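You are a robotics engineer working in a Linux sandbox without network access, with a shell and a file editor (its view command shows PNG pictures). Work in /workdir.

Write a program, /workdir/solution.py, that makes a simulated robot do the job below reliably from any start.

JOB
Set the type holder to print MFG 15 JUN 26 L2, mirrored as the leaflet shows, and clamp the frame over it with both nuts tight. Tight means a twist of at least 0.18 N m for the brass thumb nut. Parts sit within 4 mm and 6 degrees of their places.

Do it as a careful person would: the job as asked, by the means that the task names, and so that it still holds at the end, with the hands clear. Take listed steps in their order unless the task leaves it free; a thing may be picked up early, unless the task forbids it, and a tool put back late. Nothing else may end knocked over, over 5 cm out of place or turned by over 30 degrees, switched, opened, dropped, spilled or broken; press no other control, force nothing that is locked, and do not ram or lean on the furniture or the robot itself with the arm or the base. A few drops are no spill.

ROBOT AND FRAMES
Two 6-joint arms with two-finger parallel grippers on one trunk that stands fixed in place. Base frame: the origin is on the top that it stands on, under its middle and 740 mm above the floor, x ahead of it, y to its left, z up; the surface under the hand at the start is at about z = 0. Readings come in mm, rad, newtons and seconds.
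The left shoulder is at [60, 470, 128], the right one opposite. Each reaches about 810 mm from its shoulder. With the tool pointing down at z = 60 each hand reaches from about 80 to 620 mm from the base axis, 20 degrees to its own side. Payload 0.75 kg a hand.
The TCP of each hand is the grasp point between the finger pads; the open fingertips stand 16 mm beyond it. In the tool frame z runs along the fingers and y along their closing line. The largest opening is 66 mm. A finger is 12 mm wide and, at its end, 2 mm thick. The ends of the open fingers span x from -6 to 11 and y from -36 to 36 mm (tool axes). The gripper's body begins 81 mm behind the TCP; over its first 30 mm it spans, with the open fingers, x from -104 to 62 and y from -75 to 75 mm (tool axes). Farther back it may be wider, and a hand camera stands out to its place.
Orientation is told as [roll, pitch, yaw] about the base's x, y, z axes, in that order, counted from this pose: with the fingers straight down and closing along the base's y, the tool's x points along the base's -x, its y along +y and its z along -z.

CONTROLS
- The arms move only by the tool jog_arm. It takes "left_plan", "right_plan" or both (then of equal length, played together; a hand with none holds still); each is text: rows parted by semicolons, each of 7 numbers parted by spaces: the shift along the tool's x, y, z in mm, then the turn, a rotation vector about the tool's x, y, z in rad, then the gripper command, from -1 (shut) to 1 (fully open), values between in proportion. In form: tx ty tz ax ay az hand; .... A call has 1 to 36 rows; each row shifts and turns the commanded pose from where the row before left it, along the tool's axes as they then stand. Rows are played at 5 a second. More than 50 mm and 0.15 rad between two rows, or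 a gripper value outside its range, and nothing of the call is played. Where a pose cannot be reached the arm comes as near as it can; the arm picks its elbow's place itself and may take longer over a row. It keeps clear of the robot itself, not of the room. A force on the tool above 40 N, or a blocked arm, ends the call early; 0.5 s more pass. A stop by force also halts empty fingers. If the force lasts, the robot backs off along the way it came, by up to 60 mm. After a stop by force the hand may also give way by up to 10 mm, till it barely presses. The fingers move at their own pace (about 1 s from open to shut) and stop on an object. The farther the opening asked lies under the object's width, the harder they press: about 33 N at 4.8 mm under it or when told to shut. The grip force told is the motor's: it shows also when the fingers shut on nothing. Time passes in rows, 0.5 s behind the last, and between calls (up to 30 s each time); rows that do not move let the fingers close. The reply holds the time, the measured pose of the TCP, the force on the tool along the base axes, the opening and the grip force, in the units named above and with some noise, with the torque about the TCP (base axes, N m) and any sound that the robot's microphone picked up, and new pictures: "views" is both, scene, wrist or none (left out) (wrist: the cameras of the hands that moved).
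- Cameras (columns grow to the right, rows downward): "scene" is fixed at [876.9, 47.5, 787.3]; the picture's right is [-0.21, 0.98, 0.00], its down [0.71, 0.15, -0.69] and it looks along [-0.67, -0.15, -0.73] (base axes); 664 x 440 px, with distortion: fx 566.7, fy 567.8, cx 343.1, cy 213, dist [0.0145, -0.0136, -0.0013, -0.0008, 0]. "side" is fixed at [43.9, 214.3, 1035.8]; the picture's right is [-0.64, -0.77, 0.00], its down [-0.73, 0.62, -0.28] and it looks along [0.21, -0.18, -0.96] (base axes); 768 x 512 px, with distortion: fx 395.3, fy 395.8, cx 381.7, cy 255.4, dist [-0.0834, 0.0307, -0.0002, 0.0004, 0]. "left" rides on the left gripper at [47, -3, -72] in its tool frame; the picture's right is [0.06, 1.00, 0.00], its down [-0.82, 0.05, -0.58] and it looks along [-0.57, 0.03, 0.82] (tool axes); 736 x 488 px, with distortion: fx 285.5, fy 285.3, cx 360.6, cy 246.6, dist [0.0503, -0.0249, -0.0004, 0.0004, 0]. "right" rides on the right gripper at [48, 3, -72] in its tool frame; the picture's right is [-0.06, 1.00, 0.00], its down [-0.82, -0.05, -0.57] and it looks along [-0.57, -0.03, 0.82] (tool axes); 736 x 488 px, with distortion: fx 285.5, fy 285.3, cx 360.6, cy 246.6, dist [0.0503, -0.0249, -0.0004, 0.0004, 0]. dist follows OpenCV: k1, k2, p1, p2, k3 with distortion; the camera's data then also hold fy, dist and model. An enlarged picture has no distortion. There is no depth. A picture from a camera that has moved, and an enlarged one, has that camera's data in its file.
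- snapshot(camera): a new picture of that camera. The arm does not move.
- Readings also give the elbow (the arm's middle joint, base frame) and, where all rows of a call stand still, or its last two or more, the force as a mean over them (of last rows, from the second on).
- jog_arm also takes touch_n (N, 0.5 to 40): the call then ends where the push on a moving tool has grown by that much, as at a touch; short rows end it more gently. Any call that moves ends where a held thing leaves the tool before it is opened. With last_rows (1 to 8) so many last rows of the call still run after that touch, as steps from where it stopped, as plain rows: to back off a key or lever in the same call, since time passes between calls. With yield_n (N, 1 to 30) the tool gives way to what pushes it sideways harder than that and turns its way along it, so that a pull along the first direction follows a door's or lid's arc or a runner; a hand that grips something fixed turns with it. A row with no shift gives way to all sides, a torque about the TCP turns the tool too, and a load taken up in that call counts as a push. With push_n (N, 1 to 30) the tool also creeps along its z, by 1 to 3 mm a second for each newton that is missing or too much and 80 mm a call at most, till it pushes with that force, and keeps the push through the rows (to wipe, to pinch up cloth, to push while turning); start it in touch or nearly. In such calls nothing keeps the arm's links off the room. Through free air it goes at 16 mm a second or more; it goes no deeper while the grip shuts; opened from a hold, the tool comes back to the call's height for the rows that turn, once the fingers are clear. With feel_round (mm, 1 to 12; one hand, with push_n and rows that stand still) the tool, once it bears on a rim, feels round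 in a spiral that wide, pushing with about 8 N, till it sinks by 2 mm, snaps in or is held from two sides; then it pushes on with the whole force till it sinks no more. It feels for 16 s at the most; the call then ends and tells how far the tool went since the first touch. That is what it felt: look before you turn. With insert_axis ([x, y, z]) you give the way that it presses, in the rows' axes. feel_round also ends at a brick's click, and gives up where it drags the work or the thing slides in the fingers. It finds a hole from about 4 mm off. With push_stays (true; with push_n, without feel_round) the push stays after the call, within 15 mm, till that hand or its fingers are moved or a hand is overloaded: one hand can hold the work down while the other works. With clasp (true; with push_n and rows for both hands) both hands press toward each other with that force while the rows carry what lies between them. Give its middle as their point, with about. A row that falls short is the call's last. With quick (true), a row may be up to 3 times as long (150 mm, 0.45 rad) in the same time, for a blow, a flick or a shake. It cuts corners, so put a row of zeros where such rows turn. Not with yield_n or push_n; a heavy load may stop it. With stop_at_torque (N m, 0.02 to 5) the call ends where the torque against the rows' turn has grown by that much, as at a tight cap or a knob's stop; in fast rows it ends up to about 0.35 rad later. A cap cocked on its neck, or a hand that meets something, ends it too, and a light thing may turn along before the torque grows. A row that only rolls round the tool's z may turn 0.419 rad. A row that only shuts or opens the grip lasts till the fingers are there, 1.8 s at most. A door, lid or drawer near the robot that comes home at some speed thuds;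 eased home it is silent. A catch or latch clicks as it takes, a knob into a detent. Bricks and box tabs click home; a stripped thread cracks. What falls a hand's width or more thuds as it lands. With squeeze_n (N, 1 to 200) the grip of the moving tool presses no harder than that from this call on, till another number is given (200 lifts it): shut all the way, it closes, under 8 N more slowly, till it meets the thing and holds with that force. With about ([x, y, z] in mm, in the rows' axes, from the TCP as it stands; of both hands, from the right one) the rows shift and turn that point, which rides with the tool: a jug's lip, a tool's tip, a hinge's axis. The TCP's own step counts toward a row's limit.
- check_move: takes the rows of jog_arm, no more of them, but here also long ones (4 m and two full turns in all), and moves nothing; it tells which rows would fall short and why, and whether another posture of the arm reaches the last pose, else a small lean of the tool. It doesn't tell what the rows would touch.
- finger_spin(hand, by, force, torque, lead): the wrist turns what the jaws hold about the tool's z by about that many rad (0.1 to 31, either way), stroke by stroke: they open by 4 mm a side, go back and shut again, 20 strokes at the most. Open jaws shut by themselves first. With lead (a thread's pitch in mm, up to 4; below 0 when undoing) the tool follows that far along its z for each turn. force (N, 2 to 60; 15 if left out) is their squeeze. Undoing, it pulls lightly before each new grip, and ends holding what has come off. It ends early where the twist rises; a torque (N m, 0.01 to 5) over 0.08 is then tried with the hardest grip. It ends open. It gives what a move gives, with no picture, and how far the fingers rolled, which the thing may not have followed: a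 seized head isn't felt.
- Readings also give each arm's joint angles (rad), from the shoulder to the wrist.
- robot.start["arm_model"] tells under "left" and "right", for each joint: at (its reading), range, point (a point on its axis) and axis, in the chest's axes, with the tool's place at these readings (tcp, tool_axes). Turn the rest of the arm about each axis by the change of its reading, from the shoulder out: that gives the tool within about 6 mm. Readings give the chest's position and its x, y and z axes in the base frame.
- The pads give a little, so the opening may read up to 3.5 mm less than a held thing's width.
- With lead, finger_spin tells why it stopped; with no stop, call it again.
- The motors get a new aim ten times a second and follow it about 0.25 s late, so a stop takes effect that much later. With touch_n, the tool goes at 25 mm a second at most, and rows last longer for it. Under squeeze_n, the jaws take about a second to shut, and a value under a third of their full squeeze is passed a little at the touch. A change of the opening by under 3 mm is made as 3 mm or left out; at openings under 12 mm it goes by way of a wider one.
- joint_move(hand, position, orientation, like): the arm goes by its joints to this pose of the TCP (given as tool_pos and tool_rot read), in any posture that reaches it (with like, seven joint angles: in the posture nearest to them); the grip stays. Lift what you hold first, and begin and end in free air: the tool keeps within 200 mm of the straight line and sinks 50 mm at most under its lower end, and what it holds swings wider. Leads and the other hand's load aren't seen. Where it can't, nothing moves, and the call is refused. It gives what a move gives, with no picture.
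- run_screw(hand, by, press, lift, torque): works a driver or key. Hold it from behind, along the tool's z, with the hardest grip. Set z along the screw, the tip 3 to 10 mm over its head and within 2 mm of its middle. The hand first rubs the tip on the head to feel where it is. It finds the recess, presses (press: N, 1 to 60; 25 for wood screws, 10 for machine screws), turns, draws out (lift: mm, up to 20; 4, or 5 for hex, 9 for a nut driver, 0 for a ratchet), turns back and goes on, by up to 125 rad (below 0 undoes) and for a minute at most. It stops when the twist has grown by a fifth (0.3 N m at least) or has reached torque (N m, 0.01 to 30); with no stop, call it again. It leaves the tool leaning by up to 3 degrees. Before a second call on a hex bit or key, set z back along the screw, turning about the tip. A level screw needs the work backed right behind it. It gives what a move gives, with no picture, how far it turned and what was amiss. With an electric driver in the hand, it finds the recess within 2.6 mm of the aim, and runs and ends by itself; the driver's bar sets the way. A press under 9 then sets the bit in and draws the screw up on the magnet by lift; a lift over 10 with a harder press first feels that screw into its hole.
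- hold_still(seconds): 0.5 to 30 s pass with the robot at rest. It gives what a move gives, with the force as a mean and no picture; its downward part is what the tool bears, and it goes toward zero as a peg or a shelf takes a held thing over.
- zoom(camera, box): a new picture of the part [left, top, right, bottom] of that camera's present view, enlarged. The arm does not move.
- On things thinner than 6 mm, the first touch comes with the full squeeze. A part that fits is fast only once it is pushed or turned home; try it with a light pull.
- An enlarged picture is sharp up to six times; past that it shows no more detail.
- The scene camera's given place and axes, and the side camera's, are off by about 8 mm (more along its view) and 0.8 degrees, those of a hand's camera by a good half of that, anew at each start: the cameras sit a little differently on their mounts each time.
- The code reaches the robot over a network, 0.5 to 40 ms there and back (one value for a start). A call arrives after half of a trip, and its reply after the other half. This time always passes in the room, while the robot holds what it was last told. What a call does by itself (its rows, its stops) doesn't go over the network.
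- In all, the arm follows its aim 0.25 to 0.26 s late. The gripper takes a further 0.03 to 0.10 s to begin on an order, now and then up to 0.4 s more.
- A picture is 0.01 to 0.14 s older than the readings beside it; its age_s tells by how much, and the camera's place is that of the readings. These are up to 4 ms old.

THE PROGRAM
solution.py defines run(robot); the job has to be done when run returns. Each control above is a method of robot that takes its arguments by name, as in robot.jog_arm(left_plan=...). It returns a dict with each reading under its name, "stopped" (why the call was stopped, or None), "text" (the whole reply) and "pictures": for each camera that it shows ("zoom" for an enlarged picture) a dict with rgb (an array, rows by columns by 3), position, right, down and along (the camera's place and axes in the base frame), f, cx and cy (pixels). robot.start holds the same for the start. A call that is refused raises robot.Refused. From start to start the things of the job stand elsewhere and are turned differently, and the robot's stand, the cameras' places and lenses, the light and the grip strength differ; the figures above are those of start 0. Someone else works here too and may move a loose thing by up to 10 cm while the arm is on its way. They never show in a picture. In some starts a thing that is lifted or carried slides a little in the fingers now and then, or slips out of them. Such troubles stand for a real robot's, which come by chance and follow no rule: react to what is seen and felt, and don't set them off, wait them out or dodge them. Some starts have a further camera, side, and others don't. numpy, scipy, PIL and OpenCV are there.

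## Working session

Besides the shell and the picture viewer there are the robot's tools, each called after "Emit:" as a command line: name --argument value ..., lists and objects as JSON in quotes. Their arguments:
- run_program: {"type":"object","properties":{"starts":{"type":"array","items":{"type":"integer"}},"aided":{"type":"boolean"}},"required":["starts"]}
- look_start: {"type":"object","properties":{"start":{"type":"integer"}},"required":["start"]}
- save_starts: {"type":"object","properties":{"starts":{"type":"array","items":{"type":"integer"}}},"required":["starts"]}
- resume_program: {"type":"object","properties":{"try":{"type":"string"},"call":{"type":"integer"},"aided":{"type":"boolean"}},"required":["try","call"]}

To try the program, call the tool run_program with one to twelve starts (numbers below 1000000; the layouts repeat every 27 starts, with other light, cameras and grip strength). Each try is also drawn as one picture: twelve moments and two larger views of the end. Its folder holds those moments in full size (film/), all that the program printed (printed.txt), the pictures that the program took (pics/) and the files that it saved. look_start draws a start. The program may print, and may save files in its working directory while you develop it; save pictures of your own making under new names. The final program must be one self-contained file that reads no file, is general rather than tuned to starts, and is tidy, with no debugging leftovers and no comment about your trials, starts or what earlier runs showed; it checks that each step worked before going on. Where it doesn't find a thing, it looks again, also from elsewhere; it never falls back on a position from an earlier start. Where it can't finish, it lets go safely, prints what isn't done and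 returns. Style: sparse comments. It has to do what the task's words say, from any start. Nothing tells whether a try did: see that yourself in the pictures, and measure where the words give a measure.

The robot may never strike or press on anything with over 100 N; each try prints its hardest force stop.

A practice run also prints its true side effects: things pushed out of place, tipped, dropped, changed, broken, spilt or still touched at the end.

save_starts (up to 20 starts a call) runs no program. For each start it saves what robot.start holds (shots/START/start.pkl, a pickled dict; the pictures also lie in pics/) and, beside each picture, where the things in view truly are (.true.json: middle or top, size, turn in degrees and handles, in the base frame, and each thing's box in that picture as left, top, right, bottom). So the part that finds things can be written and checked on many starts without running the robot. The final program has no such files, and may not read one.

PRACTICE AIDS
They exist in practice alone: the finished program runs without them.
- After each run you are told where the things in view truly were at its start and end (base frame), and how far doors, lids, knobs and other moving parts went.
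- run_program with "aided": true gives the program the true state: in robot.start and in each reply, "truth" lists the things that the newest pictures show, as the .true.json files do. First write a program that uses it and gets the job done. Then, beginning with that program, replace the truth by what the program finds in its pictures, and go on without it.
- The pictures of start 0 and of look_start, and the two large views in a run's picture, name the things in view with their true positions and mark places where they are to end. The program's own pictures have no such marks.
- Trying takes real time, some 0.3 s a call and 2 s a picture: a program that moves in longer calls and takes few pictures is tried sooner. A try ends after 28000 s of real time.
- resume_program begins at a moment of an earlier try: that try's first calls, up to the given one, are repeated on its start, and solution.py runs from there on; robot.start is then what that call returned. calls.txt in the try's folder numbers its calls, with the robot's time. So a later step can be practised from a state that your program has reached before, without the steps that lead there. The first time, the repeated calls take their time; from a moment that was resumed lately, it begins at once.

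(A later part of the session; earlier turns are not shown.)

```bash
cd /workdir && wc -l src/*.py && cat src/10_geo.py src/20_pic.py src/30_models.py
```

```text
   73 src/10_geo.py
  211 src/20_pic.py
  266 src/30_models.py
  184 src/35_find.py
  300 src/40_arm.py
  211 src/50_bench.py
   85 src/55_fallen.py
  204 src/60_sorts.py
  149 src/70_frame.py
  227 src/80_nuts.py
   34 src/90_run.py
 1944 total
"""Sets MFG 15 JUN 26 L2 in the type holder, lays the frame over it and tightens both nuts.

Lengths are in mm and angles in rad; a pose is a 4 x 4 matrix. A part's x runs along the
line of type towards its first word, its y away from the label and its z up.
"""
from collections import namedtuple
from functools import lru_cache, partial
from itertools import product

import cv2
import numpy as np
from scipy.spatial.transform import Rotation

X, Y, Z = np.eye(3)
FINGERS_DOWN = np.diag([-1.0, 1.0, -1.0])
TABLE_LOW, TABLE_SIZE = (-40, -560), (600, 1080)


def rot(vector):
    return cv2.Rodrigues(np.asarray(vector, float))[0]


def rotvec(matrix):
    return Rotation.from_matrix(matrix[:3, :3]).as_rotvec()


def pose(place=(0, 0, 0), turn=np.eye(3)):
    T = np.eye(4)
    T[:3, :3], T[:3, 3] = turn, place
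    return T


def flat(x, y, z, yaw):
    return pose((x, y, z), rot(Z * yaw))


def shifted(T, by):
    return pose(T[:3, 3] + by, T[:3, :3])


def inv(T):
    return pose(-T[:3, :3].T @ T[:3, 3], T[:3, :3].T)


def carry(T, points):
    return np.asarray(points, float) @ T[:3, :3].T + T[:3, 3]


def yaw_of(T):
    return np.arctan2(T[1, 0], T[0, 0])


def wrap(angle, period=2 * np.pi):
    return (angle + period / 2) % period - period / 2


def norm(v):
    return float(np.linalg.norm(v))


def unit(v):
    return v / np.maximum(np.linalg.norm(v, axis=-1, keepdims=True), 1e-9)


def upright(axes):
    u, _, v = np.linalg.svd(np.array(axes, float).T)
    return u @ v


def levelling(up):
    """The smallest turn that brings the direction up onto z."""
    axis = np.cross(up, Z)
    return rot(unit(axis) * np.arctan2(norm(axis), up[2]))


class Picture:
    """An undistorted picture, its camera's pose and a mask of what can be seen in it."""

    def __init__(self, data, camera=None):
        self.K = np.array([[data["f"], 0, data["cx"]], [0, data.get("fy", data["f"]), data["cy"]], [0, 0, 1.0]])
        rgb = np.ascontiguousarray(data["rgb"], np.uint8)
        self.h, self.w = rgb.shape[:2]
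        self.free = np.ones((self.h, self.w), np.uint8)
        if data.get("dist") is not None:
            maps = cv2.initUndistortRectifyMap(self.K, np.array(data["dist"], float), None, self.K,
                                               (self.w, self.h), cv2.CV_32FC1)
            rgb = cv2.remap(rgb, *maps, cv2.INTER_CUBIC, borderMode=cv2.BORDER_REPLICATE)
            self.free = cv2.remap(self.free, *maps, cv2.INTER_NEAREST)
        self.rgb = rgb
        self.soft = cv2.GaussianBlur(rgb.astype(np.float32), (0, 0), 0.8)
        self.told = pose(data["position"], upright([data["right"], data["down"], data["along"]]))
        self.camera = self.told if camera is None else camera
        self._distances = None

    @property
    def eye(self):
        return self.camera[:3, 3]

    def pixels(self, points):
        c = carry(inv(self.camera), points)
        return c[..., :2] / np.maximum(c[..., 2:], 1.0) * np.diag(self.K)[:2] + self.K[:2, 2]

    def on_level(self, pixels, z):
        xy = (np.asarray(pixels, float) - self.K[:2, 2]) / np.diag(self.K)[:2]
        rays = np.concatenate([xy, np.ones_like(xy[..., :1])], -1) @ self.camera[:3, :3].T
        return self.eye + rays * (z - self.eye[2]) / np.minimum(rays[..., 2:], -1e-3)

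    def scale(self, point):
        """Pixels to the millimetre at that point."""
        return self.K[0, 0] / max(carry(inv(self.camera), point)[2], 20.0)

    def shows(self, pixels, margin=3, free=None):
        u, v = np.moveaxis(np.rint(np.clip(pixels, -9, 9999)).astype(int), -1, 0)
        inside = (u >= margin) & (v >= margin) & (u < self.w - margin) & (v < self.h - margin)
        free = self.free if free is None else free
        return inside & (free[np.clip(v, 0, self.h - 1), np.clip(u, 0, self.w - 1)] > 0)

    def without(self, *bodies, grow=3):
        """The mask of what can be seen past these convex bodies, each given by its corners."""
        free = self.free.copy()
        for corners in bodies:
            blank(free, cv2.convexHull(np.clip(self.pixels(corners), -5000, 5000).astype(np.int32)), grow)
        return free

    def sample(self, pixels, image=None):
        p = np.asarray(pixels, np.float32)
        grid = p.reshape(-1, p.shape[-2], 2)
        out = cv2.remap(self.soft if image is None else image, grid, None, cv2.INTER_LINEAR,
                        borderMode=cv2.BORDER_REPLICATE)
        return out.reshape(p.shape[:-1] + out.shape[2:])

    def from_above(self, image, z, scale, hidden=0.0):
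        """The image laid on the table's level z; a pixel's column and row are its x and y."""
        x, y = (np.arange(0, size * scale, dtype=np.float32) / scale + low for low, size in zip(TABLE_LOW, TABLE_SIZE))
        M = (self.K @ inv(self.camera)[:3]).astype(np.float32)
        u, v, depth = (m[0] * x + (m[1] * y + m[2] * np.float32(z) + m[3])[:, None] for m in M)
        depth = np.maximum(depth, np.float32(1e-3))
        maps = np.clip(u / depth, -9, 9999), np.clip(v / depth, -9, 9999)
        seen = cv2.remap(self.free, *maps, cv2.INTER_NEAREST) > 0
        return np.where(seen, cv2.remap(image, *maps, cv2.INTER_LINEAR), np.float32(hidden)), seen

    def tint(self, weights):
        """A weighted sum of red, green and blue, as a share of the brightness."""
        return self.soft @ np.array(weights, np.float32) / (self.soft.max(2) + 30)

    def distances(self):
        """For eight directions, each pixel's distance to an edge that faces that way."""
        if self._distances is None:
            image = cv2.GaussianBlur(self.soft, (0, 0), 0.7)
            gx, gy = cv2.Sobel(image, -1, 1, 0), cv2.Sobel(image, -1, 0, 1)
            best = (gx * gx + gy * gy).argmax(2)[..., None]
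            gx, gy = np.take_along_axis(gx, best, 2)[..., 0], np.take_along_axis(gy, best, 2)[..., 0]
            low = float(np.clip(2.5 * np.median(np.hypot(gx, gy)), 10, 24))
            edges = cv2.Canny((gx * 8).astype(np.int16), (gy * 8).astype(np.int16), low * 8, low * 16,
                              L2gradient=True) > 0
            facing = np.arctan2(gy, gx)
            self._distances = np.stack([
                cv2.distanceTransform((~(edges & (abs(wrap(facing - k * np.pi / 8, np.pi)) < 0.33))).astype(np.uint8),
                                      cv2.DIST_L2, 3) for k in range(8)])
        return self._distances

    def edge_offsets(self, pixels, normals, reach):
        """How far along each normal the likeliest edge lies, and its contrast."""
        steps = np.arange(-reach - 1, reach + 1.01, 0.5)
        line = pixels[:, None] + steps[:, None] * normals[:, None]
        along = (normals[:, ::-1] * [1, -1])[:, None]
        profile = sum(self.sample(line + k * along) for k in (-1.5, 0, 1.5)) / 3
        slope = np.linalg.norm(profile[:, 2:] - profile[:, :-2], axis=2)
        before, here, after, steps = slope[:, :-2], slope[:, 1:-1], slope[:, 2:], steps[2:-2]
        peaks = np.where((here >= before) & (here > after), here, 0)
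        pick = np.arange(len(pixels)), (np.sqrt(peaks) * np.exp(-(steps / reach) ** 2)).argmax(1)
        curve = np.minimum(before[pick] - 2 * here[pick] + after[pick], -1e-6)
        return steps[pick[1]] + np.clip(0.25 * (before[pick] - after[pick]) / curve, -0.5, 0.5), peaks[pick]


def blank(mask, outline, grow):
    outline = np.asarray(outline, np.int32).reshape(-1, 1, 2)
    cv2.fillPoly(mask, [outline], 0)
    cv2.polylines(mask, [outline], True, 0, 2 * grow + 1)


class Fit:
    """Fits a part's pose to the edges in a picture.

    model(eye) gives the part's visible edges for an eye in the part's frame. The pose may
    differ from the guess by about spread: shifts and turns in the part's axes, about pivot.
    """

    def __init__(self, picture, model, guess, spread, pivot=(0, 0, 0), free=None):
        self.picture, self.model, self.spread = picture, model, np.array(spread, float)
        self.free = picture.free if free is None else free
        self.pivot, self.guess = np.array(pivot, float), guess
        self.rng = np.random.default_rng(0)
        self.pose, self.change, self.error, self.score, self.count = guess, np.zeros(6), self.spread, 0.0, 0

    def moved(self, change):
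        return self.guess @ pose(self.pivot + change[:3], rot(change[3:])) @ pose(-self.pivot)

    def points(self, change, most, visible=True):
        T, picture = self.moved(change), self.picture
        edges = np.array(self.model(carry(inv(T), picture.eye)), float)
        ends = picture.pixels(carry(T, edges))
        counts = np.clip(np.linalg.norm(ends[:, 1] - ends[:, 0], axis=1) / 4, 1, 80).astype(int)
        which = np.repeat(np.arange(len(edges)), counts)
        share = np.concatenate([(np.arange(n) + 1) / (n + 1) for n in counts])[:, None]
        along = edges[which, 1] - edges[which, 0]
        points = edges[which, 0] + share * along
        pixels = picture.pixels(carry(T, points))
        tangents = unit(picture.pixels(carry(T, points + 0.01 * unit(along))) - pixels)
        keep = np.flatnonzero(picture.shows(pixels, 4, self.free) | (not visible))
        if len(keep) > most:
            weight = np.cumsum(counts[which[keep]] ** -0.5)
            keep = keep[np.unique(np.searchsorted(weight, (np.arange(most) + 0.5) / most * weight[-1]))]
        return points[keep], pixels[keep], tangents[keep, ::-1] * [1, -1]

    def projected(self, points, changes):
        M = self.picture.K @ inv(self.picture.camera)[:3] @ self.guess
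        turns = M[:, :3] @ Rotation.from_rotvec(changes[:, 3:]).as_matrix()
        shifts = (self.pivot + changes[:, :3]) @ M[:, :3].T + M[:, 3]
        c = (points - self.pivot).astype(np.float32) @ turns.transpose(0, 2, 1).astype(np.float32)
        c += shifts[:, None].astype(np.float32)
        return c[..., :2] / np.maximum(c[..., 2:], 1.0)

    def misfit(self, points, normals, changes, cap):
        picture = self.picture
        pixels = self.projected(points, changes)
        u = np.clip(pixels[..., 0] + 0.5, 0, picture.w - 1).astype(int)
        v = np.clip(pixels[..., 1] + 0.5, 0, picture.h - 1).astype(int)
        facing = np.rint(np.arctan2(normals[:, 1], normals[:, 0]) * 8 / np.pi).astype(int) % 8
        cost = np.minimum(picture.distances()[facing, v, u] / cap, 1)
        hidden = (self.free[v, u] == 0) | (u % (picture.w - 1) == 0) | (v % (picture.h - 1) == 0)
        return np.where(hidden, 0.7, cost).mean(1) + 0.002 * ((changes / self.spread) ** 2).sum(1)

    def search(self, starts=5):
        """Tries a grid of shifts and yaws, follows up the best and refines the winner."""
        points, _, normals = self.points(np.zeros(6), 110)
        if len(points) < 8:
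            return self
        probe = self.projected(points, np.vstack([np.zeros(6), np.diag(self.spread) * 0.01]))
        travel = np.linalg.norm(probe[1:] - probe[0], axis=2).mean(1) * 100 + 1e-3
        gridded = [0, 1, 5]
        cap = max(3.0, (np.prod(np.maximum(4 * travel[gridded], 4)) / 6000) ** (1 / 3))
        sides = [np.linspace(-2, 2, 2 * int(2 * travel[k] / cap + 0.5) + 1) * self.spread[k] * (4 * travel[k] >= cap)
                 for k in gridded]
        grid = np.zeros((int(np.prod([len(s) for s in sides])), 6))
        grid[:, gridded] = np.stack(np.meshgrid(*sides), -1).reshape(-1, 3)
        cost = self.misfit(points, normals, grid, 1.5 * cap)
        step = self.spread * np.minimum(cap / travel, 1)
        found = []
        for _ in range(starts):
            if np.isfinite(cost.min()):
                start = grid[cost.argmin()]
                found.append(self.descend(points, normals, start, step, cap))
                cost[(abs(grid - start) / step).max(1) < 1.7] = np.inf
        return self.refine(min(found, key=lambda f: f[0])[1])

    def descend(self, points, normals, change, step, cap):
        cover = np.diag(step * [1, 1, 1.5, 1.5, 1.5, 1]) ** 2
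        for limit in np.geomspace(1.5 * cap, 2.5, 7):
            cloud = np.vstack([change, self.rng.multivariate_normal(change, cover, 250, method="cholesky")])
            cost = self.misfit(points, normals, cloud, limit)
            best = cloud[np.argsort(cost)[:25]]
            change, cover = (best[0] + best.mean(0)) / 2, 1.3 * np.cov(best.T) + 0.1 * cover
        return cost.min(), change

    def refine(self, change=np.zeros(6), reaches=(4, 3, 2, 2)):
        for reach in reaches:
            points, pixels, normals = self.points(change, 500)
            if len(points) < 8:
                return self
            offsets, contrast = self.picture.edge_offsets(pixels, normals, reach)
            nudges = np.diag([0.1, 0.1, 0.1, 0.002, 0.002, 0.002])
            moves = self.projected(points, change + nudges) - self.projected(points, change - nudges)
            J = (moves * normals).sum(2).T / (2 * np.diag(nudges))
            step, prior = np.zeros(6), np.diag(self.spread ** -2.0)
            for width in (reach / 2, reach / 3, reach / 4, reach / 5):
                weights = np.clip(contrast / 4 - 0.5, 0, 1) / (1 + ((offsets - J @ step) / width) ** 2) ** 2
                H = J.T @ (J * weights[:, None]) + prior
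                step = np.linalg.solve(H, J.T @ (weights * offsets) - prior @ change)
            change = change + step
        agree = (abs(offsets - J @ step) < 0.9) & (contrast > 2.5)
        self.change, self.pose, self.error = change, self.moved(change), np.sqrt(np.diag(np.linalg.inv(H)))
        self.score, self.count = float(agree.mean()), int(agree.sum())
        return self


HOLDER_TOP, SLOT_DEPTH, SLOT_END, SLOT_SIDE, STUD_AT, STUD_HEIGHT = 36.0, 12.0, 79.35, 11.45, 112.0, 14.0
FRAME_THICKNESS, FRAME_RESTING = 5.0, 19.0
NUT_RADIUS, NUT_HEIGHT = 13.0, 11.0
CASE_FLOOR, SORT_HEIGHT, SHOULDER, FOOT_HEIGHT, FOOT_SIDE, BODY_SIDE, BEVEL = 4.0, 30.0, 28.0, 12.0, 11.0, 8.5, 0.8
FINGERTIP = np.array([3.7, 0, 16.0])

LINE = ["MFG", "1", "5", "JUN", "2", "6", "L", "2"]

# The faces as seen from above, in tenths of a mm; each outline has the raised part on its right.
GLYPHS = {
    "MFG": "142,-67 142,17 139,22 107,-21 73,26 72,-66 52,-66 52,63 71,63 108,15 144,63 162,64 162,-66; 4,-67 4,-8 "
           "-40,-9 -40,13 4,13 4,42 -40,42 -40,64 25,64 26,-66; -137,-68 -164,-59 -164,1 -121,1 -121,-21 -142,-21 "
           "-142,-40 -132,-45 -114,-46 -91,-36 -80,-19 -77,-2 -79,15 -92,33 -112,42 -131,42 -162,30 -162,54 -128,66 "
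           "-94,61 -73,46 -60,25 -55,-1 -60,-28 -74,-49 -94,-63 -121,-69",
    "JUN": "-131,-36 -130,64 -114,64 -114,4 -111,-4 -51,65 -37,65 -37,-36 -54,-36 -54,35 -116,-35; 6,-34 -5,-26 "
           "-14,-13 -17,3 -16,65 1,64 1,-7 14,-18 32,-20 45,-15 53,-5 53,65 70,65 70,1 66,-16 56,-29 31,-37; 108,-67 "
           "98,-58 92,-45 91,65 109,65 109,-38 113,-48 128,-51 126,-68",
    "JUL": "-114,-36 -114,-19 -71,-19 -71,65 -53,65 -53,-35; -10,-34 -20,-27 -30,-13 -33,2 -32,65 -15,64 -15,-6 "
           "-1,-18 17,-20 30,-15 37,-5 37,65 54,65 54,3 51,-14 40,-28 16,-38; 89,-67 76,-47 76,58 77,64 93,65 93,-36 "
           "96,-48 113,-52 110,-68",
    "EXP": "83,-68 83,-46 139,-45 139,-12 86,-12 87,10 138,11 138,43 84,42 85,65 162,65 162,-68; -66,-68 -9,0 -63,65 "
           "-32,65 7,19 45,64 74,65 21,1 80,-68 47,-68 6,-17 -37,-68; -101,-68 -101,-14 -137,-11 -151,-4 -161,10 "
           "-163,25 -160,40 -153,53 -135,64 -78,65 -77,-68; -101,9 -102,43 -121,43 -134,40 -139,30 -136,17 -126,10",
    "1": "-12,-69 -12,64 11,65 11,-68",
    "2": "-42,-68 -42,-45 1,-44 -22,-13 -32,9 -34,24 -29,46 -11,62 13,65 28,60 39,53 39,21 23,37 9,42 -7,37 -12,19 "
         "-3,-4 41,-63 43,-67",
    "3": "2,-68 -20,-63 -34,-43 -36,-18 -24,3 -31,15 -34,30 -30,46 -23,55 -10,62 10,65 31,60 31,37 27,36 9,42 -4,40"
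         " -10,35 -10,21 1,13 14,12 14,-10 -5,-12 -12,-21 -13,-32 -7,-40 3,-45 18,-43 34,-35 34,-59 19,-66",
    "5": "-19,-64 -34,-45 -39,-26 -35,-7 -24,9 7,20 6,44 -33,43 -32,65 28,65 28,-5 -4,-6 -13,-15 -16,-27 -10,-38 "
         "9,-46 38,-36 38,-59 9,-69",
    "6": "-23,-64 -37,-46 -40,-28 -38,-13 -29,1 -15,9 9,11 -1,27 -25,47 -12,65 9,48 26,27 37,3 39,-21 36,-39 28,-54"
         " 15,-63 -5,-67; 3,-45 13,-38 17,-29 16,-16 -1,-11 -15,-16 -19,-31 -10,-43",
    "7": "15,-67 -44,65 43,65 43,41 -4,41 -8,41 36,-58",
    "L": "-41,-68 -41,-46 16,-45 17,64 40,65 39,-67",
}


def loop(points):
    return list(zip(points, points[1:] + points[:1]))


def rectangle(x0, x1, y0, y1, z):
    return loop([(x0, y0, z), (x1, y0, z), (x1, y1, z), (x0, y1, z)])


def arc(x, y, z, radius, middle=0.0, half=np.pi, pieces=16):
    """Short tangents to a level circle."""
    angles = middle + half * ((2 * np.arange(pieces) + 1) / pieces - 1)
    out = np.stack([np.cos(angles), np.sin(angles), 0 * angles], 1)
    along = np.cross(Z, out) * radius * 0.1
    return list(zip((x, y, z) + radius * out - along, (x, y, z) + radius * out + along))


def cylinder(eye, x, y, bottom, top, radius, pieces=8):
    """The outline of an upright cylinder."""
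    towards = np.arctan2(eye[1] - y, eye[0] - x)
    half = np.arccos(min(radius / max(np.hypot(eye[0] - x, eye[1] - y), 1e-6), 1))
    edges = arc(x, y, top, radius, towards + np.pi, np.pi - half, pieces)
    if half > 0.8:
        edges += arc(x, y, bottom, radius, towards, half, pieces)
        for angle in (towards - half, towards + half):
            side = np.array([x + radius * np.cos(angle), y + radius * np.sin(angle), 0])
            edges.append((side + Z * bottom, side + Z * top))
    return edges


def block(x0, x1, y0, y1, z0, z1):
    return np.array([(x, y, z) for x in (x0, x1) for y in (y0, y1) for z in (z0, z1)], float)


def holder_base(eye):
    """The holder's base and label; the origin is the middle of the holder's top."""
    edges = []
    near, far = (eye[1] + (side - eye[1]) * (1 + 27.9 / max(eye[2], 1)) for side in (-22, 22))
    if near > -37:
        edges.append(((-75, -38, -27.9), (75, -38, -27.9)))
    if near > -34:
        edges += [((x, -38, -27.9), (x, min(near - 1, -24), -27.9)) for x in (-75, 75)]
    if near > -23:
        edges.append(((-75, -24, -27.9), (75, -24, -27.9)))
    if near > -39:
        level = -36 if eye[1] < -40 else -28.5
        edges += [((s * 82, -39.8, level), (s * 124, -39.8, level)) for s in (-1, 1)]
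    if far < 38:
        level = -36 if eye[1] > 40 else -28.5
        edges.append(((-124, 39.8, level), (124, 39.8, level)))
    return edges


def holder_edges(eye):
    edges = holder_base(eye) + rectangle(-126, 126, -22, 22, 0) + rectangle(-SLOT_END, SLOT_END, -SLOT_SIDE, SLOT_SIDE, 0)
    for x in (-STUD_AT, STUD_AT):
        edges += cylinder(eye, x, 0, 0, STUD_HEIGHT - 0.2, 2.9, 3)
    return edges


def framed_edges(eye):
    """The holder with the frame on it."""
    return holder_base(eye) + rectangle(-126, 126, -20, 20, FRAME_THICKNESS)


def stud_edges(eye):
    """The origin is the middle of the stud's top."""
    return cylinder(eye, 0, 0, FRAME_THICKNESS - STUD_HEIGHT, -0.2, 2.9)


def frame_edges(eye):
    """The origin is the middle of the frame's top."""
    edges = rectangle(-126, 126, -20, 20, 0) + rectangle(-80.5, 80.5, -9.35, 9.35, 0)
    for side in (-1, 1):
        edges += arc(side * STUD_AT, 0, 0, 3.8, pieces=8)
        if side * eye[1] > 20 + 0.1 * eye[2]:
            edges.append(((-126, side * 20, -4.8), (126, side * 20, -4.8)))
    return edges


def frame_bars():
    return [block(*x, *y, -FRAME_THICKNESS, 0) for x, y in (((-126, 126), (-20, -9.3)), ((-126, 126), (9.3, 20)),
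                                                            ((-126, -80.5), (-20, 20)), ((80.5, 126), (-20, 20)))]


def finger_edges(opening):
    """The fingers' outline as the hand's camera sees it; the origin is the TCP."""
    edges = []
    for side in (-1, 1):
        front, back, root, shoulder, heel = finger_corners(opening, side)[:5]
        edges += [(front, back), (back, root), (shoulder, heel)]
    return lambda eye: edges


def finger_corners(opening, side):
    corners = np.array([(8.8, 0, 16), (-1.3, 0, 16), (-7.8, 0, -24), (8.8, 1.2, 16), (11, 10.3, 0), (14.5, 25, -24),
                        (16, 40, -34), (10, 70, -34), (-15, 0, -72), (-15, 70, -72)])
    return (corners + (0, opening / 2, 0)) * (1, side, 1)


def hand_points(opening):
    """Points on the outside of the fingers and of the gripper's body."""
    fingers = [(x, side * (opening / 2 + out), z) for z, out in ((16, 2), (8, 7), (0, 11), (-12, 18), (-24, 25), (-36, 42))
               for x in (-7, 12) for side in (-1, 1)]
    return np.array(fingers + [(x, y, -81) for x in (-104, -50, 0, 62) for y in (-75, 0, 75)])


def box_outline(eye, low, high, bevel):
    """The outline of a box with rounded edges."""
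    edges = []
    for a, b, c in ((0, 1, 2), (1, 2, 0), (2, 0, 1)):
        for signs in ((-1, -1), (-1, 1), (1, -1), (1, 1)):
            corner = np.where(np.array(signs) > 0, high[[b, c]], low[[b, c]])
            sight = (eye[[b, c]] - corner) * signs
            if sight[0] * sight[1] < 0:
                ends = np.zeros((2, 3))
                ends[:, [b, c]] = corner + bevel * (unit(abs(sight[::-1])) - 1) * signs
                ends[:, a] = low[a] + bevel, high[a] - bevel
                edges.append(ends)
    return edges


def behind(eye, points, low, high):
    """Which points the box hides from the eye."""
    rays = points - eye
    rays = np.where(abs(rays) < 1e-9, 1e-9, rays)
    a, b = (low - eye) / rays, (high - eye) / rays
    return np.minimum(a, b).max(-1) < np.minimum(np.maximum(a, b).min(-1), 1)


def unhidden(eye, edges, boxes, pieces=5):
    edges = np.array(edges, float).reshape(-1, 2, 3)
    marks = edges[:, :1] + np.linspace(0, 1, pieces + 1)[:, None] * (edges[:, 1:] - edges[:, :1])
    parts = np.stack([marks[:, :-1], marks[:, 1:]], 2).reshape(-1, 2, 3)
    for low, high in boxes:
        parts = parts[~behind(eye, parts, low + 0.4, high - 0.4).any(1)]
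    return list(parts)


def sort_width(name):
    return 36.0 if len(name) > 1 else 14.0


def sort_boxes(name):
    """A sort's foot and body; the origin is the middle of its underside."""
    half = sort_width(name) / 2
    return [(np.array([-half, -FOOT_SIDE, 0]), np.array([half, FOOT_SIDE, FOOT_HEIGHT])),
            (np.array([-half, -BODY_SIDE, FOOT_HEIGHT]), np.array([half, BODY_SIDE, SHOULDER]))]


def sort_corners(name):
    half = sort_width(name) / 2
    return np.vstack([block(-half, half, -FOOT_SIDE, FOOT_SIDE, 0, FOOT_HEIGHT),
                      block(-half, half, -BODY_SIDE, BODY_SIDE, SHOULDER, SORT_HEIGHT)])


def glyph_outlines(name):
    return [np.array([p.split(",") for p in outline.split()], float) / 10 for outline in GLYPHS[name].split(";")]


def glyph_edges(eye, name):
    edges = []
    for outline in glyph_outlines(name):
        for a, b in loop(list(outline)):
            facing = (b - a)[0] * (eye[1] - a[1]) > (b - a)[1] * (eye[0] - a[0])
            z = SHOULDER if facing else SORT_HEIGHT
            edges.append(((*a, z), (*b, z)))
    return edges if eye[2] > SORT_HEIGHT else []


def sort_edges(name, face=True):
    def edges(eye):
        foot, body = sort_boxes(name)
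        upper = [e for e in box_outline(eye, *body, BEVEL) if e[:, 2].max() > FOOT_HEIGHT + 1]
        if len(name) == 1 and abs(eye[0]) > 30 and eye[2] > 50:
            upper.append(np.array([(np.sign(eye[0]) * (body[1][0] - 0.6), y, SHOULDER) for y in (-7.5, 7.5)]))
        joint = (body[0] - (1, 0, 1.5), body[1] + X) if eye[2] < FOOT_HEIGHT else body
        return (glyph_edges(eye, name) * face + unhidden(eye, box_outline(eye, *foot, BEVEL), [joint], 3)
                + unhidden(eye, upper, [foot], 2))
    return edges


def line_edges(row, holder=holder_edges):
    """The holder with the sorts of this row in it, each given by its name and place."""
    def edges(eye):
        line = np.array([(-SLOT_END, -BODY_SIDE - 1, 0), (SLOT_END, BODY_SIDE + 1, SORT_HEIGHT - SLOT_DEPTH)])
        found = unhidden(eye, holder(eye), [line], 9)
        for name, u in row:
            place = np.array([u, 0, -SLOT_DEPTH])
            found += list(np.array(glyph_edges(eye - place, name)).reshape(-1, 2, 3) + place)
        return found
    return edges


def nut_corners():
    return np.array([point for z in (0, -NUT_HEIGHT) for point, _ in arc(0, 0, z, NUT_RADIUS)])


def nut_edges(eye):
    """The origin is the middle of the nut's top."""
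    return cylinder(eye, 0, 0, -NUT_HEIGHT + 0.3, -0.4, NUT_RADIUS - 0.38, 14) + arc(0, 0, 0, 3.3, pieces=10)


def placed(model, T):
    """The model in a frame in which the part has the pose T."""
    return lambda eye: carry(T, model(carry(inv(T), eye)))


def wheel_edges(eye):
    """A nut on its rim; the origin is under its middle, and x runs along its axis."""
    T = pose(Z * NUT_RADIUS, rot(Y * np.copysign(np.pi / 2, eye[0])))
    eye = carry(inv(T), eye)
    near = arc(0, 0, 4.5, NUT_RADIUS - 0.38, np.arctan2(eye[1], eye[0]), 1.3, 14)
    return carry(T, cylinder(eye, 0, 0, -4.5, 4.5, NUT_RADIUS - 0.38, 14) + near)


# A way to lie on the table: the model about a level frame, where the fingertips go, and the size along y and x.
Lie = namedtuple("Lie", "model point width length")
NUT_FLAT = Lie(placed(nut_edges, pose(Z * NUT_HEIGHT)), (-3, 0, 4.6), 25, 25)
NUT_ON_RIM = Lie(wheel_edges, (-1.7, 0, 10.5), 25, NUT_HEIGHT)


def sort_lies(name):
    """A sort on an end and on a side, with its face towards x."""
    on_end = pose((-14, 0, sort_width(name) / 2), rot(Y * np.pi / 2))
    on_side = pose((-14, 0, 12.7), rot(Y * (np.pi / 2 + 0.155)) @ rot(Z * np.pi / 2))
    return [Lie(placed(sort_edges(name, False), T), carry(T, Z * 20.5) - 1.5 * Z, width, SORT_HEIGHT)
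            for T, width in ((on_end, 2 * BODY_SIDE), (on_side, sort_width(name)))]
```

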